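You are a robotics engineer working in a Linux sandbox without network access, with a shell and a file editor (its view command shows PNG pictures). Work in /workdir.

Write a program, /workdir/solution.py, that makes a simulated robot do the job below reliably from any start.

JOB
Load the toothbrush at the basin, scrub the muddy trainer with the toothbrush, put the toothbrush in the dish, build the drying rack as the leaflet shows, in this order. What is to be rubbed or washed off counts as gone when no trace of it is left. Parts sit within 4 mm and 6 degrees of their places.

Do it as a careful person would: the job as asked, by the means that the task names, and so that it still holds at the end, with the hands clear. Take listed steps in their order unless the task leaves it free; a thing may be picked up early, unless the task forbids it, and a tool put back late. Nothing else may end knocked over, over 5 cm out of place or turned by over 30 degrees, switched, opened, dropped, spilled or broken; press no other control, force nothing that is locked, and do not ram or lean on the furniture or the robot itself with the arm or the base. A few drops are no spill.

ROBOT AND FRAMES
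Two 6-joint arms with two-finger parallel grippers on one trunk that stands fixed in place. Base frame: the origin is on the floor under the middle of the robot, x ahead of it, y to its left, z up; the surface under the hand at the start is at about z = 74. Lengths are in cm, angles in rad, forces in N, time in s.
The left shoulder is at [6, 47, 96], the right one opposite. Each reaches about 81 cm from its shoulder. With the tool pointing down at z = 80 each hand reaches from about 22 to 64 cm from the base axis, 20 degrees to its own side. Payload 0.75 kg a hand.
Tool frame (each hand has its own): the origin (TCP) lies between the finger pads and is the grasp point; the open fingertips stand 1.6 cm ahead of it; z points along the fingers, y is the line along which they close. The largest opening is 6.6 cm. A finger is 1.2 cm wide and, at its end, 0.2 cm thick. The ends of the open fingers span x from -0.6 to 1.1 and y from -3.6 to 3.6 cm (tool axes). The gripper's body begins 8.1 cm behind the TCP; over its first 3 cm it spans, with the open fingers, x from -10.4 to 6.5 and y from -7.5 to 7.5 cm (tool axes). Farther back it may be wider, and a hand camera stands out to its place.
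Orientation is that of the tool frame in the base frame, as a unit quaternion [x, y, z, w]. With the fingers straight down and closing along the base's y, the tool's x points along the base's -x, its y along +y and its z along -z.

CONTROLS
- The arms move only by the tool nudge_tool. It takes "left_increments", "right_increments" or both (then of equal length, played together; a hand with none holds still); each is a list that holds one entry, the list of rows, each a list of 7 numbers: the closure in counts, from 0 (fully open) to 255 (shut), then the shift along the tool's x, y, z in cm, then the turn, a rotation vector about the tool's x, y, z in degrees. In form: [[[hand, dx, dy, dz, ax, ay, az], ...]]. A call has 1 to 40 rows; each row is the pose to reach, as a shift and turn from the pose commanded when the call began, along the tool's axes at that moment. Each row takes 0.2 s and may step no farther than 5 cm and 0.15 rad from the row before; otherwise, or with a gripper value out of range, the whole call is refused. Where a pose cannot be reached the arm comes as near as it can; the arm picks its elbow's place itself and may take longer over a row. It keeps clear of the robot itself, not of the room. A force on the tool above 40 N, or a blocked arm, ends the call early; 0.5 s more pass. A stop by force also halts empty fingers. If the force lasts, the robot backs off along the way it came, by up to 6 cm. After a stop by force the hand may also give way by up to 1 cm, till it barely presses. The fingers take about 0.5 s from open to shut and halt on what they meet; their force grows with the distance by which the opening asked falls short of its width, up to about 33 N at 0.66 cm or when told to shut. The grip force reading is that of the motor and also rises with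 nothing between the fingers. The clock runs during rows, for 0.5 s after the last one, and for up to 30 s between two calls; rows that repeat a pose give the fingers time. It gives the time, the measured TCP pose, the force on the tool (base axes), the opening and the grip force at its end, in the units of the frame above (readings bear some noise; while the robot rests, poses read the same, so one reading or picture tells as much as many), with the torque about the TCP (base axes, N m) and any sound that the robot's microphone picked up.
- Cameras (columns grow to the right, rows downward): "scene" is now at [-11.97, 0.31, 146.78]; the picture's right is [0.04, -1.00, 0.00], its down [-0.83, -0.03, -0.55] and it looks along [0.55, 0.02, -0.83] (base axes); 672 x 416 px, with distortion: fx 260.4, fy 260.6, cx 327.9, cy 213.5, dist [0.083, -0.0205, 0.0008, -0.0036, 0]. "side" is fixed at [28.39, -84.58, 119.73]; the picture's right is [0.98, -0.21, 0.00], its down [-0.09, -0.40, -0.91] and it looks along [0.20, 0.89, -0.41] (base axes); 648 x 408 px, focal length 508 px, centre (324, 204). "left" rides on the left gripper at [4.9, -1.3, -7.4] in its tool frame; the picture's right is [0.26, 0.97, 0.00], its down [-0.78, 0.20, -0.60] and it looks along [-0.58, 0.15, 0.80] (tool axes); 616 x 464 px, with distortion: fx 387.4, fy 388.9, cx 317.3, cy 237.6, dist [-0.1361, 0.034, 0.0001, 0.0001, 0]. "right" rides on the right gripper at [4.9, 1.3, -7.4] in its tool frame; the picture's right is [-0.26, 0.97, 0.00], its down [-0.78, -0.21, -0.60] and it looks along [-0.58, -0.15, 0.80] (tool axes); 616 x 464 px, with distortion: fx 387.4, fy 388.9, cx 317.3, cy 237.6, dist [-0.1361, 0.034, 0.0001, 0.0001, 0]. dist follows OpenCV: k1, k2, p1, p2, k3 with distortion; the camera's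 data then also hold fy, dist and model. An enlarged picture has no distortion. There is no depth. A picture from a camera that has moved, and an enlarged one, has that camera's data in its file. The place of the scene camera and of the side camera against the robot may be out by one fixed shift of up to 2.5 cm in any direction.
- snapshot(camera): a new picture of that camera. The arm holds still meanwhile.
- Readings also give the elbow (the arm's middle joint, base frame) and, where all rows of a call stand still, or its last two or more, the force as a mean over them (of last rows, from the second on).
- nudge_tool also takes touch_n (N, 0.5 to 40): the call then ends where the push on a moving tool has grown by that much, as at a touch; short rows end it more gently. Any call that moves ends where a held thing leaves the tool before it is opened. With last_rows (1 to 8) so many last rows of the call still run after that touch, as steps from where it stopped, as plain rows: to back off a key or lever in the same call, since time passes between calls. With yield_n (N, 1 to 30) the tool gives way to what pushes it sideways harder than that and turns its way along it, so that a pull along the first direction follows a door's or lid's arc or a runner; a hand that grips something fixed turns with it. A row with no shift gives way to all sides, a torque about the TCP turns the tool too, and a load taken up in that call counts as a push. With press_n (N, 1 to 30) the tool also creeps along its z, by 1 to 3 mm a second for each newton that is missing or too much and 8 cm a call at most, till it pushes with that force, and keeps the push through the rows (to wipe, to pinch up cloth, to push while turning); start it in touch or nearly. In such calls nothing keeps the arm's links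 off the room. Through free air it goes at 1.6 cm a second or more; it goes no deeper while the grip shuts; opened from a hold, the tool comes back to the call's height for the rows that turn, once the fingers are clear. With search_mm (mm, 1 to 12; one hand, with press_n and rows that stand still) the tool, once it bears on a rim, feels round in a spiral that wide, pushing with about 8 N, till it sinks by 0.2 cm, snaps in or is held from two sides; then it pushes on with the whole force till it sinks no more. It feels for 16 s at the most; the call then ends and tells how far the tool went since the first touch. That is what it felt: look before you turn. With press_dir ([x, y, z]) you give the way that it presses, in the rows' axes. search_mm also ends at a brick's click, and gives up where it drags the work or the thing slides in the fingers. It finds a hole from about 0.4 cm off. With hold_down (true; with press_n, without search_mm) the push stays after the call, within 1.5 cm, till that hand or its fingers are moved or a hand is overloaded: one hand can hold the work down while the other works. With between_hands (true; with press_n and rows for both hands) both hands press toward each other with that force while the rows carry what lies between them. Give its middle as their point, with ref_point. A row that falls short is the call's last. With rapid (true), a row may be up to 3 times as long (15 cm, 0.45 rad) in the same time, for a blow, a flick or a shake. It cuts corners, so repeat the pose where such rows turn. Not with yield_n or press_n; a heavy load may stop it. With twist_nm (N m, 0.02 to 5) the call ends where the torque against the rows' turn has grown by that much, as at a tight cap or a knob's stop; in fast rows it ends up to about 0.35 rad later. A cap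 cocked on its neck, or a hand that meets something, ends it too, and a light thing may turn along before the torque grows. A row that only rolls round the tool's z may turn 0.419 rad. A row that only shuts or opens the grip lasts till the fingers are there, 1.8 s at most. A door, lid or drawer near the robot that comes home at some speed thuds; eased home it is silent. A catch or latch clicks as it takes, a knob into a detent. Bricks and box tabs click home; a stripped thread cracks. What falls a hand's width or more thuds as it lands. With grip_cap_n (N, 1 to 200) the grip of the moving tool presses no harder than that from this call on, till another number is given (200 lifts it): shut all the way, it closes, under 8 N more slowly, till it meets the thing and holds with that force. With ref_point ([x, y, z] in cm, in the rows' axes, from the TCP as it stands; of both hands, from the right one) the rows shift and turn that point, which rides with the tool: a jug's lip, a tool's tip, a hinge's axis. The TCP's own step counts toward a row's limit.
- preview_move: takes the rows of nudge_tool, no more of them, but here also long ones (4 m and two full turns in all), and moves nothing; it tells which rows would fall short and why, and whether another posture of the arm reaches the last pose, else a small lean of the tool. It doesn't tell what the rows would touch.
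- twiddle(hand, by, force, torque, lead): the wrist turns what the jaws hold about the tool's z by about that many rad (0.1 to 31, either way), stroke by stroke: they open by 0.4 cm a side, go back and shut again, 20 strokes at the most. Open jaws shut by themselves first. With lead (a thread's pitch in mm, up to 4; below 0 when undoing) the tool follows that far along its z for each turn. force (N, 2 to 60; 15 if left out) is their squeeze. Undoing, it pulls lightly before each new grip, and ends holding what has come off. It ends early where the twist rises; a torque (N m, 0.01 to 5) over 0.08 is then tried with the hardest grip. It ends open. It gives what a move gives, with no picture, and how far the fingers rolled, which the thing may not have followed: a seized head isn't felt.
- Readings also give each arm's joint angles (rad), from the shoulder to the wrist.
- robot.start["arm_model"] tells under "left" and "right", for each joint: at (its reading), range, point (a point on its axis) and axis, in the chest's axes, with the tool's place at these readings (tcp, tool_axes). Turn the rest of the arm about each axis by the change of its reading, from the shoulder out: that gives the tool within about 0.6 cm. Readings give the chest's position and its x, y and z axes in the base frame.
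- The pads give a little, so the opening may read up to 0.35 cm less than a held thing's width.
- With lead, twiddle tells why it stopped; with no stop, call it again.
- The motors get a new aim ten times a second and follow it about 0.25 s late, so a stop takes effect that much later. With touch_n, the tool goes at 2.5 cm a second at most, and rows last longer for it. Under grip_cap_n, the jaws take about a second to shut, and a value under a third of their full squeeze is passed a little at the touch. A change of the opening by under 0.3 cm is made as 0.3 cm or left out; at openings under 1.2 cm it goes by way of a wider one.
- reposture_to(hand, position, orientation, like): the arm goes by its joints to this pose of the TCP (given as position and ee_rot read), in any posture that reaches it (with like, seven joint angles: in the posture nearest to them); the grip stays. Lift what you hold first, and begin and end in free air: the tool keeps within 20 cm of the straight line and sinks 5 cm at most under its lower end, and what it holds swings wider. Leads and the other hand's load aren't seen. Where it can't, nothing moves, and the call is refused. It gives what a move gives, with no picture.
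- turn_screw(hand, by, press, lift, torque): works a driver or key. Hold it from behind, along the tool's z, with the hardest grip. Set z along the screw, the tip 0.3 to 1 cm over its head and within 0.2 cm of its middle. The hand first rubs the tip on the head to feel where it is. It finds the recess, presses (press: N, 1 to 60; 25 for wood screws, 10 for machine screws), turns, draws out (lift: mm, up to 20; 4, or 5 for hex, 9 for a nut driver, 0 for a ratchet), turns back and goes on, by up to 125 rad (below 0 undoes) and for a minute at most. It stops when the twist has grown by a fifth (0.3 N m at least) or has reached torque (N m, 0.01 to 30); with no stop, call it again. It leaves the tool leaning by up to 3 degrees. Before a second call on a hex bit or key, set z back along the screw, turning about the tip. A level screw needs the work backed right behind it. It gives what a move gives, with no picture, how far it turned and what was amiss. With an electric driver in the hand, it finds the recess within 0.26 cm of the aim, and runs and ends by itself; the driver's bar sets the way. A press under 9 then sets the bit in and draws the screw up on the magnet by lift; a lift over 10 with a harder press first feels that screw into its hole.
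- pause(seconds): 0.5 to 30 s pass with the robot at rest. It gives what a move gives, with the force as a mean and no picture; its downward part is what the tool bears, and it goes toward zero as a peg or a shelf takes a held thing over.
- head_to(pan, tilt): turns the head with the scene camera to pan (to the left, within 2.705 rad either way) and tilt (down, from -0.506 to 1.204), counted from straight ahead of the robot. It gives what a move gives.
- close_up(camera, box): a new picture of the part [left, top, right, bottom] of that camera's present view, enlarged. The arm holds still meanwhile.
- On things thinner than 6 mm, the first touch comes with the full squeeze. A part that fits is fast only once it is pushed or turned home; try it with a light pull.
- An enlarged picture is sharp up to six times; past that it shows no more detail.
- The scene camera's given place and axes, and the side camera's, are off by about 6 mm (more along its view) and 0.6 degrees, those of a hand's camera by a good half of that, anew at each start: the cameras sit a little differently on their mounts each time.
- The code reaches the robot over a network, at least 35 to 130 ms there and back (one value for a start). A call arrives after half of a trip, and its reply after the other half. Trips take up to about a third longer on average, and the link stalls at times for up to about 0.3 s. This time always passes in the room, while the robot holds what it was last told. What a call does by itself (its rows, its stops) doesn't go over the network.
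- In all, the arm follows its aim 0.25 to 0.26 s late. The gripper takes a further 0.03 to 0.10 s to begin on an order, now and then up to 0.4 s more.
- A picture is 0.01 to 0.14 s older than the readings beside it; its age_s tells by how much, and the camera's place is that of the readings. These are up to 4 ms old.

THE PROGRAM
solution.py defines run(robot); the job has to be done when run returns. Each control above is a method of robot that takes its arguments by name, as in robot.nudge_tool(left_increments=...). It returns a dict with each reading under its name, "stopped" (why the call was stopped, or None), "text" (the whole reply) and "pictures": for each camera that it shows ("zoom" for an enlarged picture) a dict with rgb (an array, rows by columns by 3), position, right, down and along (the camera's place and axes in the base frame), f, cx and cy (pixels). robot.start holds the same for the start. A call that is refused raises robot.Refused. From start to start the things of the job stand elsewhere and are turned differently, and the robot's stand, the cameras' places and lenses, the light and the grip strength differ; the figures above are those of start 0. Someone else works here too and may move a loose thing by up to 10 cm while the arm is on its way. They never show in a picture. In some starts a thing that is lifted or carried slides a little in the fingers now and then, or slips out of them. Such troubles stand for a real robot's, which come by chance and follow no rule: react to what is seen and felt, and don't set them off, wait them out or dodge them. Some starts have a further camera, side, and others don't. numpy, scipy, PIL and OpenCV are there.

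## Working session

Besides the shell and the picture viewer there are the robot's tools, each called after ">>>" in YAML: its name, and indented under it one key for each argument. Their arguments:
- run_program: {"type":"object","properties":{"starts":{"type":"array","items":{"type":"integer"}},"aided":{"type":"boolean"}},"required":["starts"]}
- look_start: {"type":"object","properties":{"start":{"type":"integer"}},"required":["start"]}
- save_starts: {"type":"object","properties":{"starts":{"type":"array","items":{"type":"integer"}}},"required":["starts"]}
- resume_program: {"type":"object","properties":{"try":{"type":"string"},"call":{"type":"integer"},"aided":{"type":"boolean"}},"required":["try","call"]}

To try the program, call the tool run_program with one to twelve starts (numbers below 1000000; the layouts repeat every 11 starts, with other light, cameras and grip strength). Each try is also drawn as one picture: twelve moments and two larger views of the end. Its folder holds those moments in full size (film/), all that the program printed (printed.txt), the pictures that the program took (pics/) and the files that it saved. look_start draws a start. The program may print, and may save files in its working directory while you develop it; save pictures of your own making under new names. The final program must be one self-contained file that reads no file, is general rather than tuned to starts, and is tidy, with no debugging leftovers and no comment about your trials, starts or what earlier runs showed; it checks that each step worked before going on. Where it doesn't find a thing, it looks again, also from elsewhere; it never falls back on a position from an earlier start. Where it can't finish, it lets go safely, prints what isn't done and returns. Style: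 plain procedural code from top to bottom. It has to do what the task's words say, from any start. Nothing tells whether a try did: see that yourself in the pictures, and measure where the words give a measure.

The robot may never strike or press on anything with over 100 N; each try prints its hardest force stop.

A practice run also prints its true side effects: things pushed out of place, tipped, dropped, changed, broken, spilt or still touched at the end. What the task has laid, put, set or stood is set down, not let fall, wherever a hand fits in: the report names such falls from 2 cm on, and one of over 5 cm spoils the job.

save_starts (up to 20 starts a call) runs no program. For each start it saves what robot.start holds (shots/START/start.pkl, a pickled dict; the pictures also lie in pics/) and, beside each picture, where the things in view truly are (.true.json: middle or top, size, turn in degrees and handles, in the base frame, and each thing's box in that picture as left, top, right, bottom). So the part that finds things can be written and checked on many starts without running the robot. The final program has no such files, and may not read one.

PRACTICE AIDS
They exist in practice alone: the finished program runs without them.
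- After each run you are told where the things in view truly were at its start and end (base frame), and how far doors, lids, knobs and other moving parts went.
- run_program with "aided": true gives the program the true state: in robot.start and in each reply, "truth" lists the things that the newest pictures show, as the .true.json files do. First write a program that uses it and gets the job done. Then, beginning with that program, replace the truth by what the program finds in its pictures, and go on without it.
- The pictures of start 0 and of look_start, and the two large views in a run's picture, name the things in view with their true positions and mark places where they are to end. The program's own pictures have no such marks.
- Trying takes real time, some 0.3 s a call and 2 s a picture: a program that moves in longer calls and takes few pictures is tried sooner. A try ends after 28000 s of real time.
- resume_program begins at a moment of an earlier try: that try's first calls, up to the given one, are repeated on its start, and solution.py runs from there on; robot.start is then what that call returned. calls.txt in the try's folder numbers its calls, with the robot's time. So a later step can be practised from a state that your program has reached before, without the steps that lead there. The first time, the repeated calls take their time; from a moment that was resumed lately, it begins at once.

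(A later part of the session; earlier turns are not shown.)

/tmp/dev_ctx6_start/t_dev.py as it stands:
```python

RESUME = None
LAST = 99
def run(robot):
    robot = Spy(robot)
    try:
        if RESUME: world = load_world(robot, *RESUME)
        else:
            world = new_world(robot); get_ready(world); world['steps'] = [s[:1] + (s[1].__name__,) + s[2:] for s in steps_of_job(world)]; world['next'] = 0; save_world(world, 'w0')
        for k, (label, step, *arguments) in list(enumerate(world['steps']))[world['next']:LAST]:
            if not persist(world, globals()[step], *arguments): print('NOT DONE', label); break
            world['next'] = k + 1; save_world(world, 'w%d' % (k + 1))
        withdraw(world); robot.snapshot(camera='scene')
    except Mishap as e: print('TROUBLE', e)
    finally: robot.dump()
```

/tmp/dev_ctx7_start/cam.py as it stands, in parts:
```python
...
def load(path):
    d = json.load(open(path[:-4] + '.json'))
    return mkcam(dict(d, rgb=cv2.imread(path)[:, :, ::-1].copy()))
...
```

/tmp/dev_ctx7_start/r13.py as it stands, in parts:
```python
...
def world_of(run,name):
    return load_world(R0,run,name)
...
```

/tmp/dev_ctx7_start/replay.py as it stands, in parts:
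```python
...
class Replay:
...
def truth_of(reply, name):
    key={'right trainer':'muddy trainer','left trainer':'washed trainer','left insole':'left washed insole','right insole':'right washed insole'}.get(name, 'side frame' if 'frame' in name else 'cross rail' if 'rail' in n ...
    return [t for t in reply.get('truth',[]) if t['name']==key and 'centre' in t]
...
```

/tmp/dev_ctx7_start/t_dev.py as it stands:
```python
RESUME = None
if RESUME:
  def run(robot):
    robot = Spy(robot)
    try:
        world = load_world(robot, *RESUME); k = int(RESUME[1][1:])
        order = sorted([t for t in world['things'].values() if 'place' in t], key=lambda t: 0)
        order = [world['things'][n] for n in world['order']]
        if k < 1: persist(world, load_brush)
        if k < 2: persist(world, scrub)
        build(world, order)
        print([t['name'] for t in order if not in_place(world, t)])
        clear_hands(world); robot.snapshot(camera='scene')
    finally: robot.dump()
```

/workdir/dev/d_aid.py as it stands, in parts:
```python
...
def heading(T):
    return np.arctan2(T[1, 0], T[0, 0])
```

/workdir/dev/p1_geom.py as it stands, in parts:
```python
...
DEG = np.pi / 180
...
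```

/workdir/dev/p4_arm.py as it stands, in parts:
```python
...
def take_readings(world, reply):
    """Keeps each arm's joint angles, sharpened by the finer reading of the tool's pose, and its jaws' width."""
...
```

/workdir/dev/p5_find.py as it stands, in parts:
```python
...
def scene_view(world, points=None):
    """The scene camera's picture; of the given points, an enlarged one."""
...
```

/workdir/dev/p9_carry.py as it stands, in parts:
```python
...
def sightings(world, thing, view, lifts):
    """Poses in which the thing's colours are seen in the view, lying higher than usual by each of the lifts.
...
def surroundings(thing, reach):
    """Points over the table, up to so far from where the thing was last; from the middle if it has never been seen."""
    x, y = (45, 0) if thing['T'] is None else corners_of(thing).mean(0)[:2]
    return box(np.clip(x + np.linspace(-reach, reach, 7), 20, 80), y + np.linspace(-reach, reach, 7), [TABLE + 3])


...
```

```bash
cd /workdir/dev; cat p9_carry.py pb_job.py
```

```text
# ---------------------------------------------------------------- keeping track of the things

LOOSE, FALLEN = np.r_[[0.4] * 3, [3 * DEG] * 3], np.r_[[1.5] * 3, [8 * DEG] * 3]


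def spread_of(thing):
    """How a thing may differ from where it is thought to be: flat on its support, unless that is in doubt."""
    return ON_TABLE / 2 if thing['flat'] else LOOSE


def with_others(world, thing):
    return [thing] + [other for other in known(world) if other is not thing]


def measure(world, thing, spread, more=(), anew=False):
    """Fits the thing to an enlarged picture of the scene and any more views. Tells whether it is there.

    Where it is found anew, it has to fit well. A frame that stands is seen edge on, and fits less.
    """
    things, before, views = with_others(world, thing), thing['T'], [scene_view(world, corners_of(thing)), *more]
    if anew and thing['kind'] != 'tray':
        roughly(views, things, thing, np.diag(2 * spread ** 2 + 1e-8))
    result = fit(views, things, [(thing, spread)], (6, 4, 3, 3) if thing['kind'] == 'tray' else (20, 14, 8, 5, 3, 3))
    note('measure', thing['name'], gap(before, thing['T']) * U, result['share'][0], int(result['seen'][0]), versus(world, thing, views, things))
    least = 0.7 if anew else 0.45 if thing['kind'] == 'frame' and before[2, 2] > 0.9 else 0.55
    there = result['share'][0] > least and result['seen'][0] > 250
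    if not there:
        thing['T'] = before
    return there


def sightings(world, thing, view, lifts):
    """Poses in which the thing's colours are seen in the view, lying higher than usual by each of the lifts.

    Gives each with how well it fits and how far it is over what would bear it.
    """
    plan, top, found = plan_view(view, world['span']), heights(world, [thing, world.get('leaflet')], 0), []
    maps = likeness(plan)
    strike_out(plan, maps, with_others(world, thing)[1:] + world['fixtures'], True)
    for lift in lifts:
        left = {tint: plane.copy() for tint, plane in maps.items()}
        for _ in range(3):
            score, T = spot(plan, left, dict(thing, lying=raised(thing['lying'], lift)))
            if score < 0.15:
                break
            found.append((score, T, above(top, apply(T, thing['skin']))))
            strike_out(plan, left, [dict(thing, T=T)])
    return found


def surroundings(thing, reach):
    """Points over the table, up to so far from where the thing was last; from the middle if it has never been seen."""
    x, y = (45, 0) if thing['T'] is None else corners_of(thing).mean(0)[:2]
    return box(np.clip(x + np.linspace(-reach, reach, 7), 20, 80), y + np.linspace(-reach, reach, 7), [TABLE + 3])


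def search(world, thing, more=()):
    """Searches for a thing that isn't where it was: lying flat, and, given more views, across other things too."""
    before, table = thing['T'], dict(insole=[-1.6], brush=[-1.3]).get(thing['kind'], [])
    views = [world['view'], scene_view(world, surroundings(thing, 22)), *more]
    for flat in (True, False)[:1 + bool(more)]:
        found = [(score, T) for view in views
                 for score, T, over in sightings(world, thing, view, [0] + table if flat else (1.5, 5, 9, 16))
                 if (-0.9 < over < 0.6 if flat else -6 < over < 3)]
        for score, thing['T'] in sorted(found, key=lambda pair: -pair[0])[:5]:
            note('search', thing['name'], flat, score, thing['T'][:3, 3])
            if thing['kind'] == 'tray':
                seat_tray([scene_view(world, corners_of(thing))], thing)
            if measure(world, thing, ON_TABLE if flat else FALLEN, more, True):
                thing.update(flat=flat, lost=False, searches=0)
                return
    thing.update(T=before, lost=True)


def look_around(world, marks):
    """Views of these points from the hands' cameras."""
    views = []
    for arm in world['arms'].values():
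        for T in lookouts(world, arm, marks, 2):
            travel(world, arm, T, 4.0)
            views.append(hand_view(world, arm))
            localise(world, arm, views[-1])
        park(world, arm)
    return views


def review(world):
    """With the arms parked, measures anew whatever looks other than before, and searches for what has gone."""
    view, things = scene_view(world), placed(world)
    change = np.abs(cv2.GaussianBlur(view['image'] - world['view']['image'], (0, 0), 1)).max(-1) * view['valid']
    owners = paint(view, things)[0] // len(TINTS)
    world['view'] = view
    changed = [thing for number, thing in enumerate(things) if thing['lost'] or (change[owners == number] > 0.08).sum() > 8]
    for thing in changed:
        thing['lost'] = not measure(world, thing, spread_of(thing))
    for thing in changed:
        if thing['lost']:
            search(world, thing)


def at_hand(world, name):
    """The thing of that name; if it is lost, it is first searched for from elsewhere."""
    thing = world['things'][name]
    if thing['lost']:
        thing['searches'] += 1
        more = look_around(world, surroundings(thing, 12 * thing['searches']))
        thing['lost'] = thing['T'] is None or not measure(world, thing, spread_of(thing), more)
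        if thing['lost']:
            search(world, thing, more)
    if thing['lost']:
        raise Mishap('the %s is not found' % name)
    return thing


# ---------------------------------------------------------------- taking and leaving

# How far a thing may shift in the fingers (cm) and turn there (degrees), in its own axes.
IN_HAND = dict(brush=(.25, .1, .25, .5, 9, 2), rail=(.25, .25, .25, 7, .5, 7), frame=(.25, .25, .25, 7, 7, 7),
               insole=(.25, .2, .25, 4, 7, 3), trainer=(0, 0, 0, 0, 0, 0))
SQUEEZE = dict(insole=8)


def play(arm):
    """The covariance of the held thing's pose."""
    T, spread = arm['held']['T'], IN_HAND[arm['held']['kind']] * np.r_[[1] * 3, [DEG] * 3]
    A = np.kron(np.eye(2), T[:3, :3])
    A[:3, 3:] = np.cross(T[:3, :3].T, T[:3, 3] - tool(arm)[:3, 3]).T
    return A @ np.diag(spread ** 2) @ A.T


def look(world, arm, thing):
    """Fits the hand and the thing to the hand's picture and an enlarged one of the scene.

    Where that fits badly, the thing is sought more widely, and may be aslant; that has to fit clearly better.
    """
    held = thing is arm['held']
    views = [hand_view(world, arm), scene_view(world, corners_of(thing))]
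    body, before, things, trials = views[0]['body'], thing['T'], with_others(world, thing), []
    pinched = held and thing['kind'] == 'trainer'
    unsure = np.hypot(doubt(arm, arm['q']), np.r_[[0.1] * 3, [0.2 * DEG] * 3])
    for wide in (False, True):
        spread = play(arm) if held else np.diag((FALLEN / 2 if wide else spread_of(thing)) ** 2)
        if wide:
            roughly(views, things, thing, 4 * spread)
        result = fit(views, things, [(body, unsure), (thing, spread)], (20, 16, 12, 8, 5, 3, 3), things[pinched:])
        note('look', thing['name'], 'hand', gap(tool(arm), body['T']) * U, 'thing', gap(before, thing['T']) * U, result['share'][0], int(result['seen'][0]), versus(world, thing, views, things))
        share = 1 if pinched else result['share'][0] * (result['seen'][0] > 100) - 0.15 * wide
        trials.append((share, wide, thing['T'], dict(q=arm['q'], T=body['T'], cover=result['cover'][:6, :6])))
        thing['T'], body['T'] = before, tool(arm)
        if share > 0.8:
            break
    share, wide, T, seen_from = max(trials, key=lambda trial: trial[0])
    thing['lost'] = share < 0.55
    if thing['lost']:
        raise Mishap("the %s isn't seen where it should be" % thing['name'])
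    arm['looks'].append(seen_from)
    calibrate(arm)
    thing['T'] = tool(arm) @ inverse(arm['grasp']) if pinched else T
    thing['flat'] &= held or not wide
    if held:
        arm['grasp'] = inverse(thing['T']) @ tool(arm)


def pick(world, arm, thing, grasp):
    """Takes the thing and lifts it a little."""
    goal, arm['opening'], world['trying'] = thing['T'] @ grasp['G'], grasp['opening'], (thing, grasp)
    hover = corners_of(thing)[:, 2].max() + 1.5 - apply(goal, finger_points(grasp['opening']))[:, 2].min()
    travel(world, arm, within_reach(arm, backed(goal, hover)))
    look(world, arm, thing)
    goal = raised(thing['T'] @ grasp['G'], -grasp['sink'])
    glide(world, arm, backed(goal, hover - 1))
    glide(world, arm, goal, 1.0)
    settle(world, arm, goal, 0.12)
    note('at grasp', gap(tool(arm), goal) * U)
    if length(gap(tool(arm), goal)[:3]) > 0.35:
        raise Mishap("the fingers don't get round the %s" % thing['name'])
    set_jaws(world, arm, 0, grip_cap_n=SQUEEZE.get(thing['kind'], 200))
    note('width', arm['width'], gap(tool(arm), goal) * U)
    if not 0.4 * grasp['width'] < arm['width'] < grasp['width'] + 0.5:
        set_jaws(world, arm, grasp['opening'])
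        thing['lost'] = True
        raise Mishap('the fingers have missed the %s' % thing['name'])
    arm.update(held=thing, held_width=arm['width'], grasp=inverse(thing['T']) @ tool(arm), chosen=grasp,
               source=thing['T'], target=thing['T'])
    thing.update(thing['hanging'])
    lift = 3 if thing['kind'] == 'insole' else 2
    if thing['kind'] == 'frame':
        squaring = np.cross(grasp['G'][:3, 1], np.rint(grasp['G'][:3, 1]))
        arm['grasp'] = pose(grasp['place'], turn(0.7 * squaring)) @ pose(-grasp['place']) @ arm['grasp']
        lift += 10 * length(squaring)
    glide(world, arm, raised(tool(arm), lift), 0.7, False)
    if thing['kind'] != 'trainer':
        look(world, arm, thing)


def let_go(world, arm, T):
    """Opens the fingers on the thing that rests at T, and draws them off it."""
    release(arm)['T'] = T
    set_jaws(world, arm, arm['chosen']['opening'])
    glide(world, arm, backed(tool(arm), 6), 1.0, False)


def leaving(arm, goal):
    """The tool's pose for the held thing at the goal. Out of reach, the support turns it back to how it was taken."""
    T = goal @ arm['grasp']
    as_taken = pose(T[:3, 3], (goal @ arm['chosen']['G'])[:3, :3])
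    return T if ease(arm, T) > min(0.25, ease(arm, as_taken) - 0.08) else as_taken


def put(world, arm, goal, blind=False):
    """Sets the held thing down at the goal."""
    thing, arm['target'] = arm['held'], goal
    low = (corners_of(thing, goal) - corners_of(thing, leaving(arm, goal) @ inverse(arm['grasp'])))[:, 2].max()
    travel(world, arm, within_reach(arm, raised(leaving(arm, goal), 3 + low)), 2.0)
    try:
        look(world, arm, thing)
    except Mishap:
        if not blind:
            raise
    T = leaving(arm, goal)
    glide(world, arm, raised(T, 1.0), 1.0)
    settle(world, arm, raised(T, 0.5), 0.08)
    glide(world, arm, raised(T, -0.15), 0.5, False)
    if tool(arm)[2, 3] > T[2, 3] + 0.3:
        glide(world, arm, raised(T, -0.15), 0.5, False)
    note('down', gap(thing['T'], goal) * U, low)
    let_go(world, arm, goal)


def fit_in(world, arm, goal, depth):
    """Lowers the held part into sockets or forks of that depth; where it catches, lifts it and aims anew."""
    thing, tray, arm['target'] = arm['held'], world['things']['tray'], goal
    seat = inverse(tray['T']) @ goal
    travel(world, arm, within_reach(arm, raised(goal @ arm['grasp'], depth + 2.5)), 2.0)
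    for x, y in ((0, 0), (0, 0), (0, 0.15), (0, -0.15), (0.15, 0), (-0.15, 0), (0, 0.3), (0, -0.3)):
        look(world, arm, thing)
        goal = tray['T'] @ pose([x, y, 0]) @ seat
        settle(world, arm, raised(goal @ arm['grasp'], depth + 0.4), 0.15)
        look(world, arm, thing)
        settle(world, arm, raised(goal @ arm['grasp'], depth + 0.35), 0.04)
        note('over', gap(goal, thing['T']) * U)
        glide(world, arm, raised(goal @ arm['grasp'], depth - 0.75), 0.4, False)
        look(world, arm, thing)
        sunk = (corners_of(thing) - corners_of(thing, goal))[:, 2]
        note('entered', gap(goal, thing['T']) * U, sunk.max())
        if sunk.max() < depth - 0.3:
            glide(world, arm, raised(tool(arm), -sunk.mean() - 0.2), 0.5, False)
            note('down', gap(goal, thing['T']) * U)
            let_go(world, arm, tray['T'] @ seat)
            return
        glide(world, arm, raised(tool(arm), 1.8), 0.5, False)
    raise Mishap("the %s doesn't go in" % thing['name'])


def set_down_here(world, arm):
    thing = arm['held']
    if thing:
        drop = above(heights(world, [thing]), apply(tool(arm), load_points(arm)))
        glide(world, arm, raised(tool(arm), -drop), 0.5, False)
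        let_go(world, arm, thing['T'])


def park(world, arm):
    if not arm['parked']:
        travel(world, arm, parking(arm), 4.0)
        swing_to(world, arm, joints_to(arm, parking(arm)))
        arm['parked'] = True


def withdraw(world):
    """Sets down what is held where it came from, and parks the arms."""
    for arm in world['arms'].values():
        if arm['held']:
            put(world, arm, arm['source'], True)
        park(world, arm)


# ---------------------------------------------------------------- the job

DEPTHS = dict(frame=2.4, rail=1.3)
MIDDLES = dict(frame=(0, 0, 8.25), insole=(-4.85, 0, 0))
# The kinds of part that keep a thing from being taken out again.
COVERED_BY = dict(brush=(), trainer=('rail',), frame=('rail',), rail=('insole',), insole=())


def in_order(world):
    """The things to be placed, in the order of the task and the leaflet, each given its place on the tray."""
    things = world['things']
    frames = sorted((things['frame1'], things['frame2']), key=lambda frame: frame['T'][1, 3])
    rails = sorted((things['rail1'], things['rail2']), key=lambda rail: -rail['T'][1, 3])
    parts = [things['right trainer'], things['left trainer'], *frames, *rails, things['left insole'], things['right insole']]
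    places = ((0.12, -5.6, 0.86), (0.12, 5.6, 0.86), (0, -13.2, 0.4), (0, 13.2, 0.4), (6, 0, 16.2), (-6, 0, 16.2),
              (-0.08, 5.6, 16.8), (-0.08, -5.6, 16.8))
    for part, place in zip(parts, places):
        part['place'] = pose(place)
    return [things['toothbrush']] + parts


def goals_of(world, thing):
    """The poses that are alike at the thing's place."""
    if thing['kind'] == 'brush':
        return dish_poses(world)
    T = world['things']['tray']['T'] @ thing['place']
    return [T, T @ pose(R=rz(np.pi))] if thing['kind'] in DEPTHS else [T]


def misplaced(world, thing):
    """How far the thing is from its place, in cm; fifteen degrees count as one. The dish leaves more room."""
    marks = np.array([[0, 0, 0], MIDDLES.get(thing['kind'], (0, 0, 0))])
    return min(max(np.linalg.norm(apply(thing['T'], marks) - apply(goal, marks), axis=1).max(),
                   length(gap(thing['T'], goal)[3:]) / DEG / 15)
               for goal in goals_of(world, thing)) / (5 if thing['kind'] == 'brush' else 1)


def in_place(world, thing):
    return not thing['lost'] and misplaced(world, thing) < 0.4


def bring(world, thing):
    """Moves the thing once: to its place or to a stopover. Tells whether it was well in its place already."""
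    at_hand(world, thing['name'])
    at_hand(world, 'dish' if thing['kind'] == 'brush' else 'tray')
    goals, off = goals_of(world, thing), misplaced(world, thing)
    note('==', thing['name'], 'off by', off, thing['lost'], gap(goals[0], thing['T']) * U)
    if off < (0.3 if thing['kind'] in DEPTHS else min(0.2 + 0.02 * thing['moves'], 0.34)):
        return True
    arm, grasp, T = next_move(world, thing, goals)
    note(arm['hand'], grasp['G'][:3, 3], grasp['G'][:3, 2], T[:3, 3], grasp['drift'] * U)
    final = any(T is goal for goal in goals)
    if final and thing.pop('left by', None) is grasp and off < 0.7:
        grasp['drift'] += 0.4 * gap(T, thing['T']) * (1, 1, 0, 0, 0, 1)
    thing['moves'] += 1
    pick(world, arm, thing, grasp)
    if final and thing['kind'] in DEPTHS:
        fit_in(world, arm, T, DEPTHS[thing['kind']])
    else:
        put(world, arm, moved(T, -final * grasp['drift']))
        thing['left by'] = grasp if final else None
    thing['flat'] = True
    return False


def blame(world):
    """A grasp that has failed before and fails again is chosen less readily, and so are those like it."""
    if 'trying' in world:
        thing, tried = world.pop('trying')
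        for grasp in thing['grasps']:
            step = gap(tried['G'], grasp['G'])
            if length(step[:3]) < 1.5 and length(step[3:]) < 18 * DEG:
                grasp['cost'] += 0.5 * grasp['failed']
                grasp['failed'] = True


def persist(world, step, *arguments):
    """Tries a step till it tells that it is done."""
    for _ in range(12):
        try:
            withdraw(world)
            review(world)
            world.pop('trying', None)
            if step(world, *arguments):
                return True
        except (Mishap, world['robot'].Refused) as mishap:
            print('Trying again:', mishap)
            note('MISHAP', mishap)
            blame(world)
    return False


def build(world, order):
    """Places the things one by one, and puts right what has been disturbed while it can still be reached."""
    for count, thing in enumerate(order):
        if not persist(world, bring, thing) and not in_place(world, thing):
            return
        for earlier in order[:count]:
            covered = any(other['kind'] in COVERED_BY[earlier['kind']] for other in order[:count + 1])
            if not covered and not in_place(world, earlier):
                persist(world, bring, earlier)
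        save_world(world, 'w%d' % (count + 3))


def clear_hands(world):
    """Leaves the hands empty and away from the things. What can't be taken back is set down where it is."""
    for _ in range(4):
        try:
            withdraw(world)
            return
        except (Mishap, world['robot'].Refused):
            for arm in world['arms'].values():
                with contextlib.suppress(Mishap, world['robot'].Refused):
                    set_down_here(world, arm)


def do_job(world, undone):
    """Does the steps in their order, and strikes each off the list of those undone."""
    get_ready(world)
    order = in_order(world)
    save_world(world, 'w0')
    for step in (load_brush, scrub):
        if not persist(world, step):
            return
        del undone[0]
        save_world(world, 'w%d' % (4 - len(undone)))
    build(world, order)
    undone[:] = ['placing the ' + thing['name'] for thing in order if not in_place(world, thing)]


def run(robot):
    robot = Spy(robot)
    world = new_world(robot)
    undone = ['loading the toothbrush', 'scrubbing the trainer', 'putting the toothbrush in the dish', 'building the rack']
    try:
        do_job(world, undone)
    except (Mishap, robot.Refused) as mishap:
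        print('Giving up:', mishap)
    finally:
        clear_hands(world)
        robot.snapshot(camera='scene'); robot.dump()
    print('Not done: ' + ', '.join(undone) if undone else 'All done.')
```

```bash
cd /workdir/dev; ls /workdir/runs/036_start39 | head -50; ls /workdir/runs/036_start39/pics | tail -30; cat r13.py; cat res.sh; cat t_dev.py | head -120
```

```text
calls.txt
film
film.png
log.pkl
look_047.jpg
look_047.pkl
look_053.jpg
look_053.pkl
look_056.jpg
look_056.pkl
look_058.jpg
look_058.pkl
look_063.jpg
look_063.pkl
look_068.jpg
look_068.pkl
look_084.jpg
look_088.jpg
look_088.pkl
look_094.jpg
look_094.pkl
look_098.jpg
look_098.pkl
look_100.jpg
look_100.pkl
look_107.jpg
look_107.pkl
look_109.jpg
look_109.pkl
look_116.jpg
look_116.pkl
look_118.jpg
look_118.pkl
look_125.jpg
look_125.pkl
look_127.jpg
look_127.pkl
look_134.jpg
look_134.pkl
look_136.jpg
look_136.pkl
look_143.jpg
look_143.pkl
look_145.jpg
look_145.pkl
look_149.jpg
look_149.pkl
look_158.jpg
look_159.jpg
look_160.jpg
198_zoom.json
198_zoom.png
199_zoom.json
199_zoom.png
200_zoom.json
200_zoom.png
201_zoom.json
201_zoom.png
202_zoom.json
202_zoom.png
204_left.json
204_left.png
206_left.json
206_left.png
211_right.json
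211_right.png
213_right.json
213_right.png
217_zoom.json
217_zoom.png
218_zoom.json
218_zoom.png
219_zoom.json
219_zoom.png
220_zoom.json
220_zoom.png
221_zoom.json
221_zoom.png
222_scene.json
222_scene.png
exec(open('/workdir/dev/replay.py').read())
class R0: log=[0]
def world_of(run,name):
    return load_world(R0,run,name)
if __name__=='__main__':
  for run in ('027_start13','027_start14'):
    w=world_of(run,'w6'); th=w['things']['frame2']; goals=goals_of(w,th)
    print(run, th['T'][:3,3], [a['errors']*np.r_[[57]*6,1,1,1,57,57] for a in w['arms'].values()])
    top=heights(w,[th])
    here=holds(w,th,th['T'],top)
    for a,g,v in here[:12]: print(' here',a['hand'],g['G'][:3,3],g['G'][:3,2],g['final'],round(v,2))
    print(len(here))
    among=[(a,g) for a in w['arms'].values() for g in th['grasps'] if g['final']]
    for goal in goals:
        there=holds(w,th,goal,top,among); print('there',len(there),[(a['hand'],round(v,2)) for a,g,v in there[:4]])
    st=stopovers(w,th,goals[0]); print('stopovers',len(st))
    for T in st[::max(len(st)//12,1)]: print('   ',apply(T,[0,0,8.25]),T[:2,2])
#!/bin/bash
# res.sh run world [stop] [hook]   or res.sh  (no resume)
cd /workdir/dev
if [ -z "$1" ]; then R=None; else R="('$1', '$2')"; fi
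sed -i "s/^RESUME = .*/RESUME = $R/; s/^STOP = .*/STOP = ${3:-None}/; s/^HOOK = .*/HOOK = '$4'/" t_dev.py
./build.sh d_aid.py t_dev.py t_hooks.py; [ -n "$1" ] && grep "saved $2 " ../runs/$1/notes.txt
RESUME = None
HOOK = ''
if RESUME:
  def run(robot):
    robot = Spy(robot)
    try:
        world = load_world(robot, *RESUME); k = int(RESUME[1][1:])
        order = [world['things'][n] for n in world['order']]
        if HOOK: globals()[HOOK](world)
        if k < 1: persist(world, load_brush)
        if k < 2: persist(world, scrub)
        build(world, order[:STOP])
        print([t['name'] for t in order[:STOP] if not in_place(world, t)])
        clear_hands(world); robot.snapshot(camera='scene')
    except SystemExit: pass
    finally: robot.dump()
STOP = None
```

```bash
cd /workdir/runs/036_start39; ls pics | sed -n 1,400p | grep png | tr '\n' ' ' | tail -c 1200; echo; ls | grep -v pics | tail -30 | tr '\n' ' '; cat /workdir/dev/replay.py; cat /workdir/dev/d_aid.py
```

```text
ng 016_zoom.png 017_zoom.png 018_zoom.png 021_left.png 023_left.png 026_left.png 028_left.png 030_left.png 033_left.png 037_right.png 039_right.png 041_right.png 044_right.png 046_right.png 048_right.png 051_scene.png 054_left.png 055_zoom.png 061_left.png 062_zoom.png 065_left.png 066_zoom.png 067_left.png 068_zoom.png 073_left.png 074_zoom.png 080_left.png 081_zoom.png 099_scene.png 100_zoom.png 101_zoom.png 104_left.png 105_zoom.png 111_left.png 112_zoom.png 116_left.png 117_zoom.png 118_left.png 119_zoom.png 120_zoom.png 127_left.png 128_zoom.png 129_left.png 130_zoom.png 131_zoom.png 138_left.png 139_zoom.png 140_left.png 141_zoom.png 142_zoom.png 149_left.png 150_zoom.png 151_left.png 152_zoom.png 153_zoom.png 159_left.png 160_zoom.png 161_left.png 162_zoom.png 163_zoom.png 169_left.png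 170_zoom.png 171_left.png 172_zoom.png 173_zoom.png 176_left.png 177_zoom.png 186_scene.png 187_zoom.png 188_zoom.png 189_zoom.png 190_scene.png 192_left.png 193_zoom.png 196_scene.png 197_zoom.png 198_zoom.png 199_zoom.png 200_zoom.png 201_zoom.png 202_zoom.png 204_left.png 206_left.png 211_right.png 213_right.png 217_zoom.png 218_zoom.png 219_zoom.png 220_zoom.png 221_zoom.png 222_scene.png 
look_149.jpg look_149.pkl look_158.jpg look_159.jpg look_160.jpg look_164.jpg look_164.pkl look_168.jpg look_169.jpg look_171.jpg look_172.jpg look_173.jpg look_186.jpg look_188.jpg look_189.jpg look_190.jpg mud_085.png mud_101.png mud_110.png mud_119.png mud_128.png mud_137.png mud_146.png notes.txt printed.txt solution.py w0.pkl w1.pkl w2.pkl w3.pkl exec(open('/workdir/dev/dv2.py').read())
class Replay:
    class Refused(Exception): pass
    def __init__(s, run):
        s.log0 = pickle.load(open('/workdir/runs/%s/log.pkl' % run, 'rb')); s.start = s.log0[0][2]; s.k = 0; s.log=[0]
    def __getattr__(s, n):
        def g(**k):
            s.k += 1; s.log.append(0)
            name, kw, r = s.log0[s.k]
            assert name == n, (s.k, name, n)
            return r
        return g
def note(*a): print(' '.join(('%.2f' % x if isinstance(x, float) else str(x)) for x in a))
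def truth_of(reply, name):
    key={'right trainer':'muddy trainer','left trainer':'washed trainer','left insole':'left washed insole','right insole':'right washed insole'}.get(name, 'side frame' if 'frame' in name else 'cross rail' if 'rail' in name else name)
    return [t for t in reply.get('truth',[]) if t['name']==key and 'centre' in t]
def centre_of(thing):
    c={'trainer':(0,0,5.3),'frame':(0,0,8.25),'insole':(-4.85,.3*thing['side'],.2),'brush':(0,0,0)}.get(thing['kind'],(0,0,0))
    return apply(thing['T'],c)
FORMS={}
def relook(run,n,log=None):
    world,hand,name,a,k,at=pickle.load(open('/workdir/runs/%s/look_%03d.pkl'%(run,n),'rb'))
    R=Replay.__new__(Replay); R.log0=log or pickle.load(open('/workdir/runs/%s/log.pkl'%run,'rb')); R.k=at; R.log=[0]*(at+1); R.offline_look=1
    world['robot']=R; fresh=new_things()
    for m,t in world['things'].items():
        if m not in FORMS: FORMS[m]=fresh[m]; prepare(FORMS[m])
        for key in ('hanging','resting','grasps'): t[key]=FORMS[m][key]
        t.update(t['hanging' if any(a['held'] is t for a in world['arms'].values()) else 'resting'])
    return world,world['arms'][hand],world['things'][name],a,k
def against_truth(world,thing):
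    R=world['robot']; c=centre_of(thing)
    ts=truth_of(R.log0[R.k][2],thing['name'])+truth_of(R.log0[R.k-1][2],thing['name']); tr=truth_of(R.log0[R.k][2],'rack tray')+truth_of(R.start if 'start' in R.__dict__ else R.log0[0][2],'rack tray')
    if not ts: return 'no truth'
    g=np.r_[world['things']['tray']['T'][:2,3]-tr[0]['centre'][:2],0] if tr else 0
    t=min(ts,key=lambda t:length(c-t['centre']))
    return 'err %s yaw %.1f/%s tilt %.1f/%s'%(c-g-t['centre'],heading(thing['T'])/DEG,t.get('yaw'),np.arccos(thing['T'][2,2])/DEG,t.get('tilt'))


# ---- development aids
import pickle, time
np.set_printoptions(precision=2, suppress=True, linewidth=200)
def truth_poses(truth):
    out = {}; seen = set()
    for t in truth:
        n = t['name']
        if 'centre' not in t or 'yaw' not in t or (n, tuple(t['centre'])) in seen: continue
        seen.add((n, tuple(t['centre']))); c = np.array(t['centre']); a = t['yaw'] * DEG; g = np.r_[c[:2], TABLE]
        if n == 'rack tray': out['tray'] = pose(g, rz(a + np.pi / 2))
        if n == 'side frame': out['frame' + '12'['frame1' in out]] = pose(c, rz(a - np.pi / 2) @ rx(np.pi / 2)) @ pose([0, 0, -8.25])
        if n == 'cross rail': out['rail' + '12'['rail1' in out]] = pose(c, rz(a + np.pi / 2))
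        if 'washed insole' in n: out[n.split()[0] + ' insole'] = pose(c, rz(a)) @ pose([4.85, -(.3 if 'left' in n else -.3), -.2])
        if 'trainer' in n: out['left trainer' if 'washed' in n else 'right trainer'] = pose(g, rz(a))
        if n == 'toothbrush': out['toothbrush'] = pose(c + [0, 0, .03], rz(a))
        if n == 'basin': out['basin'] = pose(g)
        if n == 'dish': out['dish'] = pose(g, rz(a + np.pi / 2))
    return out
NOTES = []; T0 = time.time()
def note(*a):
    line_ = ' '.join(('%.2f' % x if isinstance(x, float) else str(x)) for x in a)
    NOTES.append(line_)
    with open('notes.txt', 'a') as f: f.write('%4d ' % (time.time() - T0) + line_ + '\n')
class Spy:
    """records every call for offline replay"""
    def __init__(self, robot):
        self.r = robot; self.start = robot.start; self.Refused = robot.Refused; self.log = [('start', {}, dict(robot.start))]; self.truth = robot.start.get('truth')
    def __getattr__(self, n):
        f = getattr(self.r, n)
        def g(**k):
            r = f(**k); self.log.append((n, k, dict(r))); self.last = r; return r
        return g
    def dump(self): pickle.dump(self.log, open('log.pkl', 'wb'))
def save_world(world, name):
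    pickle.dump({k: v for k, v in world.items() if k != 'robot'}, open(name + '.pkl', 'wb'))
    note('saved', name, 'after call', len(world['robot'].log) - 1)
U = np.array([1, 1, 1, 57.3, 57.3, 57.3])
LOOKS = []
def versus(world, thing, views, things):
    """saves the overlay and compares with the truth"""
    ims = []
    for v in views:
        im = np.clip(215 * np.maximum(v['image'], 0) ** .75, 0, 255).astype(np.uint8); im[~v['valid']] //= 2
        p = outline(v, things, 5.0)
        if p is not None:
            off, f = find_borders(v, p, 3)
            for q, o, ff in zip(p['pixel'], off, f): cv2.circle(im, tuple(np.int32(np.rint(q * 8))), 7, (0, 255, 0) if ff and abs(o) < 1.8 else (255, 0, 0), -1, cv2.LINE_AA, 3)
        ims.append(cv2.resize(im, (int(im.shape[1] * 416 / im.shape[0]), 416), interpolation=cv2.INTER_AREA))
    n = world.get('calls', 0) + len(world['robot'].log) - 1
    cv2.imwrite('look_%03d.jpg' % n, np.hstack(ims)[:, :, ::-1])
    ts = [t for r in world['robot'].log[-len(views):] if r != 0 for t in r[2].get('truth', []) if 'centre' in t and t['name'] == TRUE_NAME(thing['name'])]
    tr = [t for r in world['robot'].log if r != 0 for t in r[2].get('truth', []) if t['name'] == 'rack tray']
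    if not ts or not tr: return '#%d' % n
    c = centre_of(thing) - np.r_[world['things']['tray']['T'][:2, 3] - tr[-1]['centre'][:2], 0]; t = min(ts, key=lambda t: length(c - t['centre']))
    return '#%d err %s yaw %.1f/%s tilt %.1f/%s' % (n, c - t['centre'], heading(thing['T']) / DEG, t.get('yaw'), np.arccos(min(thing['T'][2, 2], 1)) / DEG, t.get('tilt'))
def TRUE_NAME(name):
    return {'right trainer': 'muddy trainer', 'left trainer': 'washed trainer', 'left insole': 'left washed insole', 'right insole': 'right washed insole'}.get(name, 'side frame' if 'frame' in name else 'cross rail' if 'rail' in name else name)
def centre_of(thing):
    return apply(thing['T'], {'trainer': (0, 0, 5.3), 'frame': (0, 0, 8.25), 'insole': (-4.85, .3 * thing['side'], .2)}.get(thing['kind'], (0, 0, 0)))
def save_world(world, name):
    n = world.get('calls', 0) + len(world['robot'].log) - 1
    pickle.dump(dict({k: v for k, v in world.items() if k != 'robot'}, calls=n), open(name + '.pkl', 'wb'))
    note('saved', name, 'after call', n)
plain_in_order = in_order
def in_order(world):
    order = plain_in_order(world); world['order'] = [t['name'] for t in order]; return order
def load_world(robot, run, name):
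    world = pickle.load(open('/workdir/runs/%s/%s.pkl' % (run, name), 'rb')); world['robot'] = robot
    fresh = new_things()
    world.setdefault('wet', True); world.setdefault('random', np.random.default_rng(0)); world.setdefault('span', (-45, 55))
    if world['fixtures'] and not isinstance(world['fixtures'][0], dict):
        w0 = pickle.load(open('/workdir/runs/%s/w0.pkl' % run, 'rb')); w0['fixtures'] = []; w0['span'] = table_span(w0['view']); add_fixtures(w0); world['fixtures'], world['span'] = w0['fixtures'], w0['span']
    for n, t in world['things'].items():
        t['shape'] = fresh[n]['shape']; prepare(t)
        for k, v in fresh[n].items(): t.setdefault(k, v)
    return world
def slim(world):
    w = {k: v for k, v in world.items() if k not in ('robot', 'view')}
    w['things'] = {n: {k: v for k, v in t.items() if k not in ('grasps', 'shape', 'skin', 'hanging', 'resting')} for n, t in world['things'].items()}
    w['arms'] = {h: dict(a, held=a['held'] and w['things'][a['held']['name']]) for h, a in world['arms'].items()}
    w['scene'] = dict(world['scene'], lens=dict(world['scene']['lens'], rgb=np.zeros(world['scene']['lens']['rgb'].shape[:2] + (0,))))
    return w
plain_look = look
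def look(world, arm, thing, *a, **k):
    if 'offline_look' not in world['robot'].__dict__:
        n = len(world['robot'].log) - 1
        pickle.dump((slim(world), arm['hand'], thing['name'], a, k, n), open('look_%03d.pkl' % (n + 2 + world.get('calls', 0)), 'wb'))
    return plain_look(world, arm, thing, *a, **k)
def mud_picture(world, colours, brown, cap):
    n = world.get('calls', 0) + len(world['robot'].log) - 1
    a = np.clip(300 * np.maximum(colours, 0) ** .75, 0, 255); b = np.repeat(np.clip(brown * 600, 0, 255)[..., None], 3, 2); b[~cap, 2] = 120; b[cap & (brown > .12), 1:] = 0
    cv2.imwrite('mud_%03d.png' % n, cv2.resize(np.uint8(np.vstack([a[::-1, ::-1], b[::-1, ::-1]])), None, fx=3, fy=3)[:, :, ::-1])
    return '#%d' % n
def heading(T):
    return np.arctan2(T[1, 0], T[0, 0])
```

View /workdir/runs/036_start39/look_171.jpg

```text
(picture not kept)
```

```bash
cd /workdir/dev; cat > r22.py <<'E'
__name__='x'; exec(open('/workdir/dev/r13.py').read())
run='036_start39'
w=world_of(run,'w3')
log=pickle.load(open('/workdir/runs/%s/log.pkl'%run,'rb'))
for i in range(165,175): print(i, log[i][0], log[i][1] if log[i][0]!='nudge_tool' else '')
R=Replay(run); R.k=166; w['robot']=R
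for k in range(160,168):
    if 'left_joint angles' in log[k][2]: take_readings(w,log[k][2])
th=w['things']['right trainer']
R.k=166
w['view']=scene_view(w)
R.k=169
v=scene_view(w,surroundings(th,22))
for view in (w['view'],v):
    for s,T,o in sightings(w,th,view,[0]): print(s,T[:3,3],heading(T)/DEG,o)
print(truth_of(log[171][2],'right trainer'))
E
python3 r22.py
```

```text
165 nudge_tool 
166 reposture_to {'hand': 'left', 'position': [26.73685790944266, 61.68709873587087, 108.13779850195328], 'orientation': [-0.015681464219434935, 0.9998184181770668, 0.00947908182267006, 0.005231573533999275], 'like': [-0.6084782159267071, -0.35726125232209843, 0.0, 1.863517868871032, -0.00988770954206915, 1.6160632999547109, -0.5776547885418428]}
167 snapshot {'camera': 'scene'}
168 close_up {'camera': 'scene', 'box': [111.25858869736335, 162.48080089349997, 255.1032430037372, 251.52749165458857]}
169 close_up {'camera': 'scene', 'box': [155.40114656814274, 162.08070580483866, 298.09887407935963, 250.41739426416342]}
170 close_up {'camera': 'scene', 'box': [110.91396109616069, 140.5490610341883, 315.80068505160153, 267.3836996732707]}
171 close_up {'camera': 'scene', 'box': [156.76696982822298, 145.11386636194683, 289.66955974491793, 227.38689821513893]}
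172 close_up {'camera': 'scene', 'box': [157.63956986963385, 145.12804908521326, 290.5315443783235, 227.3945094953545]}
173 close_up {'camera': 'scene', 'box': [307.08125095807907, 66.24900379676325, 419.08125095807907, 135.58233713009656]}
174 nudge_tool 
0.4877152871847831 [46.5 32.  74. ] 0.0 0.0
0.23147605626566817 [ 86.5  -11.75  74.  ] -67.99999999999999 0.0
0.19532661182774377 [48.  9. 74.] -75.0 -2.8000030517578125
0.4323192740276401 [46.5  31.75 74.  ] 0.0 0.0
0.1883563724496255 [42.   17.25 74.  ] 2.0 -2.8000030517578125
[{'name': 'muddy trainer', 'centre': [45.9, 31.3, 79.3], 'size': [25.8, 9.5, 10.6], 'yaw': 0.0, 'tilt': 0, 'foot_top_z': [74.0, 84.6]}]
```

```bash
cd /workdir/dev; cat p3_see.py
```

```text
# ---------------------------------------------------------------- fitting shapes to pictures

def camera_pose(picture):
    u, _, vt = np.linalg.svd(np.array([picture['right'], picture['down'], picture['along']], float).T)
    return pose(picture['position'], u @ vt)


def white_of(rgb):
    """The colour of the bright, nearly colourless parts of a picture: mostly the table."""
    pixels = cv2.blur(rgb, (5, 5))[::4, ::4].reshape(-1, 3).astype(float) + 1
    pixels = pixels[pixels.min(1) > np.percentile(pixels.min(1), 80)]
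    return np.median(pixels, axis=0)


def make_view(picture, body, mount, white=None):
    """A picture freed of distortion and colour cast; its camera lies at body['T'] @ mount."""
    rgb = picture['rgb']
    f, centre = np.array([picture['f'], picture.get('fy', picture['f'])]), np.array([picture['cx'], picture['cy']])
    image = rgb.astype(np.float32) / np.float32(white_of(rgb) if white is None else white)
    valid = np.ones(rgb.shape[:2], np.uint8)
    if 'dist' in picture:
        K = np.array([[f[0], 0, centre[0]], [0, f[1], centre[1]], [0, 0, 1]])
        margin = 24 if picture['dist'][0] < 0 else 0
        centre = centre + margin
        wide = np.array([[f[0], 0, centre[0]], [0, f[1], centre[1]], [0, 0, 1]])
        size = (rgb.shape[1] + 2 * margin, rgb.shape[0] + 2 * margin)
        maps = cv2.initUndistortRectifyMap(K, np.array(picture['dist'], float), None, wide, size, cv2.CV_32FC1)
        image = cv2.remap(image, *maps, cv2.INTER_LINEAR, borderMode=cv2.BORDER_REPLICATE)
        valid = cv2.remap(valid, *maps, cv2.INTER_NEAREST)
    valid = cv2.erode(valid, np.ones((7, 7), np.uint8), borderValue=0) > 0
    return dict(image=cv2.GaussianBlur(image, (0, 0), 0.8), valid=valid, f=f, centre=centre, body=body, mount=mount)


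def eye(view):
    return view['body']['T'] @ view['mount']


def project(view, points):
    local = apply(inverse(eye(view)), points)
    return local[..., :2] / np.maximum(local[..., 2:], 1e-3) * view['f'] + view['centre']


def rays(view, pixels):
    flat = (np.reshape(pixels, (-1, 2)) - view['centre']) / view['f']
    return np.c_[flat, np.ones(len(flat))] @ eye(view)[:3, :3].T


def on_level(view, pixels, z):
    origin, way = eye(view)[:3, 3], rays(view, pixels)
    return origin + way * ((z - origin[2]) / np.minimum(way[:, 2:], -1e-3))


def sample(image, pixels, outside=0):
    pixels = np.float32(pixels)
    index = np.rint(pixels).astype(int)
    inside = (index >= 0).all(-1) & (index[..., 0] < image.shape[1]) & (index[..., 1] < image.shape[0])
    index[~inside] = 0
    return np.where(inside, image[index[..., 1], index[..., 0]], outside)


def paint(view, things):
    """Draws the things far to near. Gives each pixel's thing and tint, and the outlines of the convex pieces."""
    height, width = view['valid'].shape
    to_camera = inverse(eye(view))
    pieces = []
    for number, thing in enumerate(things):
        T = to_camera @ thing['T']
        for layer, tint, own in thing['shape']:
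            local = apply(T, own)
            near = local[:, 2] < 1.0
            if near.all():
                continue
            if near.any():
                a, b = np.repeat(local[~near], near.sum(), 0), np.tile(local[near], ((~near).sum(), 1))
                local = np.r_[local[~near], a + (b - a) * (a[:, 2:] - 1.0) / (a[:, 2:] - b[:, 2:])]
            pixels = local[:, :2] / local[:, 2:] * view['f'] + view['centre']
            if (pixels.max(0) < 0).any() or (pixels.min(0) > (width, height)).any():
                continue
            hull = cv2.convexHull(np.float32(pixels), returnPoints=False)[:, 0]
            pieces.append((int(layer), 8 * layer - length(local.mean(0)), number, tint, pixels[hull], local[hull]))
    pieces.sort(key=lambda piece: piece[:2])
    labels = np.full((height, width), -1, np.int32)
    for _, _, number, tint, pixels, _ in pieces:
        cv2.fillConvexPoly(labels, np.int32(np.rint(pixels * 16)), number * len(TINTS) + tint, shift=4)
    return labels, [piece[2:] for piece in pieces]


def outline(view, things, spacing=6.0):
    """Points along the visible borders of the things. Near ones have a stride of more than a pixel."""
    labels, pieces = paint(view, things)
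    pieces = [piece for piece in pieces if piece[1] not in UNTRACED]
    if not pieces:
        return None
    number, tint = (np.concatenate([np.full(len(piece[2]), piece[k]) for piece in pieces]) for k in (0, 1))
    a, A = (np.concatenate([piece[k] for piece in pieces]) for k in (2, 3))
    b, B = (np.concatenate([np.roll(piece[k], -1, 0) for piece in pieces]) for k in (2, 3))
    size = np.linalg.norm(b - a, axis=1) + 1e-9
    count = np.clip(np.ceil(size / spacing), 1, 600).astype(int)
    edge = np.repeat(np.arange(len(a)), count)
    s = ((np.arange(len(edge)) - np.repeat(np.cumsum(count) - count, count) + 0.5) / count[edge])[:, None]
    pixel = a[edge] + (b - a)[edge] * s
    normal = ((b - a) / size[:, None])[edge] @ np.array([[0, -1.0], [1, 0]])
    t = s * A[edge, 2:] / (s * A[edge, 2:] + (1 - s) * B[edge, 2:])
    place = apply(eye(view), A[edge] + (B - A)[edge] * t)
    number, tint = number[edge], tint[edge]
    keep = sample(view['valid'], pixel, False) & (sample(labels, pixel - normal, -1) == number * len(TINTS) + tint)
    for reach in (2.0, 3.5):
        beyond = sample(labels, pixel + reach * normal, -1)
        keep &= (beyond < 0) | ((beyond % len(TINTS) != tint) & ~np.isin(beyond % len(TINTS), MASKING))
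    depth = (A[edge] + (B - A)[edge] * t)[:, 2]
    keep &= (tint != CLOTH) | (depth > 13)
    mix = np.where((tint == GREEN) & (beyond >= 0) & (beyond % len(TINTS) == YELLOW), TEAL, tint)
    own = np.empty_like(place)
    for k, thing in enumerate(things):
        own[number == k] = apply(inverse(thing['T']), place[number == k])
    points = dict(number=number, tint=tint, mix=mix, own=own, pixel=pixel, normal=normal,
                  weight=np.minimum(size / count, spacing)[edge],
                  stride=np.maximum(view['f'][0] / depth / 18, 1))
    return {key: value[keep] for key, value in points.items()} if keep.any() else None


def find_borders(view, points, span):
    """How many strides along each normal the picture has the border of that tint, and whether it has one."""
    steps = np.arange(-span - 1.0, span + 1.01, 0.5)
    where = np.float32(points['pixel'][:, None] + np.outer(points['stride'], steps)[..., None] * points['normal'][:, None])
    colours = cv2.remap(view['image'], where[..., 0], where[..., 1], cv2.INTER_LINEAR, borderMode=cv2.BORDER_REPLICATE)
    profile = np.einsum('nsc,nc->ns', colours, TINTS[points['mix'], :3])
    fall = (profile[:, :-2] - profile[:, 2:]) / TINTS[points['mix'], 3:]
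    steps = steps[1:-1]
    peak = (fall[:, 1:-1] >= fall[:, :-2]) & (fall[:, 1:-1] > fall[:, 2:]) & (fall[:, 1:-1] > 1)
    merit = peak * np.minimum(fall[:, 1:-1], 6) * np.exp(-0.5 * (steps[1:-1] / (0.7 * span)) ** 2)
    best, rows = merit.argmax(1) + 1, np.arange(len(fall))
    before, top, after = fall[rows, best - 1], fall[rows, best], fall[rows, best + 1]
    shift = 0.25 * (before - after) / np.minimum(before - 2 * top + after, -1e-6)
    return steps[best] + np.clip(shift, -0.5, 0.5), merit.max(1) > 0


def fit(views, things, free, spans=(12, 8, 5, 3, 3), only=None):
    """Moves the free bodies, each given with the spread or covariance of its pose, till the outlines fit the pictures.

    Gives, for each thing, the length of outline in view (pixels) and the share of it that fits, and the covariance.
    """
    bodies = [body for body, _ in free]
    start = [body['T'].copy() for body in bodies]
    prior = np.zeros((6 * len(free),) * 2)
    for k, (_, spread) in enumerate(free):
        cover = np.diag(spread ** 2) if spread.ndim == 1 else spread
        prior[6 * k:6 * k + 6, 6 * k:6 * k + 6] = np.linalg.inv(cover + 1e-10 * np.eye(6))
    slot = {id(body): 6 * k for k, body in enumerate(bodies)}
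    used = np.array([only is None or any(thing is one for one in only) for thing in things])
    normal_matrix = prior
    for span in spans:
        seen, good, terms = np.zeros((len(things), len(TINTS))), np.zeros((len(things), len(TINTS))), []
        for view in views:
            points = outline(view, things)
            if points is None:
                continue
            offset, found = find_borders(view, points, span)
            np.add.at(seen, (points['number'], points['tint']), points['weight'])
            np.add.at(good, (points['number'], points['tint']), points['weight'] * (found & (np.abs(offset) < 1.8)))
            found &= used[points['number']]
            points = {key: value[found] for key, value in points.items()}
            terms.append((view, points, points['pixel'] + (offset[found] * points['stride'])[:, None] * points['normal']))
        for _ in range(3 if free else 0):
            normal_matrix = prior
            pull = prior @ np.concatenate([gap(body['T'], T) for body, T in zip(bodies, start)])
            for view, points, target in terms:
                miss, rows, depth = border_terms(view, things, points, target, slot)
                noise = np.hypot(0.6, np.where(points['tint'] == CLOTH, 0.08, 0.02) * view['f'][0] / depth)
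                doubtful = miss / np.maximum(0.3 * span * points['stride'], noise)
                trust = points['weight'] / 40 / noise ** 2 / (1 + doubtful ** 2) ** (1 if span > 9 else 2)
                normal_matrix = normal_matrix + (rows.T * trust) @ rows
                pull = pull + rows.T @ (trust * miss)
            step = np.linalg.solve(normal_matrix, pull)
            for k, body in enumerate(bodies):
                body['T'] = moved(body['T'], step[6 * k:6 * k + 6])
    share = np.minimum(good.sum(1) / (seen.sum(1) + 1), ((good + 20) / (seen + 20)).min(1) + 0.15)
    return dict(seen=seen.sum(1), share=share, cover=np.linalg.inv(normal_matrix) if free else None)


def border_terms(view, things, points, target, slot):
    """Each border point's miss in pixels, and how the bodies' steps change it."""
    poses = np.array([thing['T'] for thing in things])[points['number']]
    place = np.einsum('nij,nj->ni', poses[:, :3, :3], points['own']) + poses[:, :3, 3]
    camera = eye(view)
    local = apply(inverse(camera), place)
    flat, depth = local[:, :2] / local[:, 2:], local[:, 2]
    miss = ((target - flat * view['f'] - view['centre']) * points['normal']).sum(1)
    scaled = points['normal'] * view['f'] / depth[:, None]
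    way = np.c_[scaled, -(scaled * flat).sum(1)] @ camera[:3, :3].T
    rows = np.zeros((len(place), 6 * len(slot)))
    for k, thing in enumerate(things):
        if id(thing) in slot:
            mine, at = points['number'] == k, slot[id(thing)]
            rows[mine, at:at + 6] += np.c_[way[mine], np.cross(place[mine] - thing['T'][:3, 3], way[mine])]
    if id(view['body']) in slot:
        at = slot[id(view['body'])]
        rows[:, at:at + 6] -= np.c_[way, np.cross(place - view['body']['T'][:3, 3], way)]
    return miss, rows, depth
```

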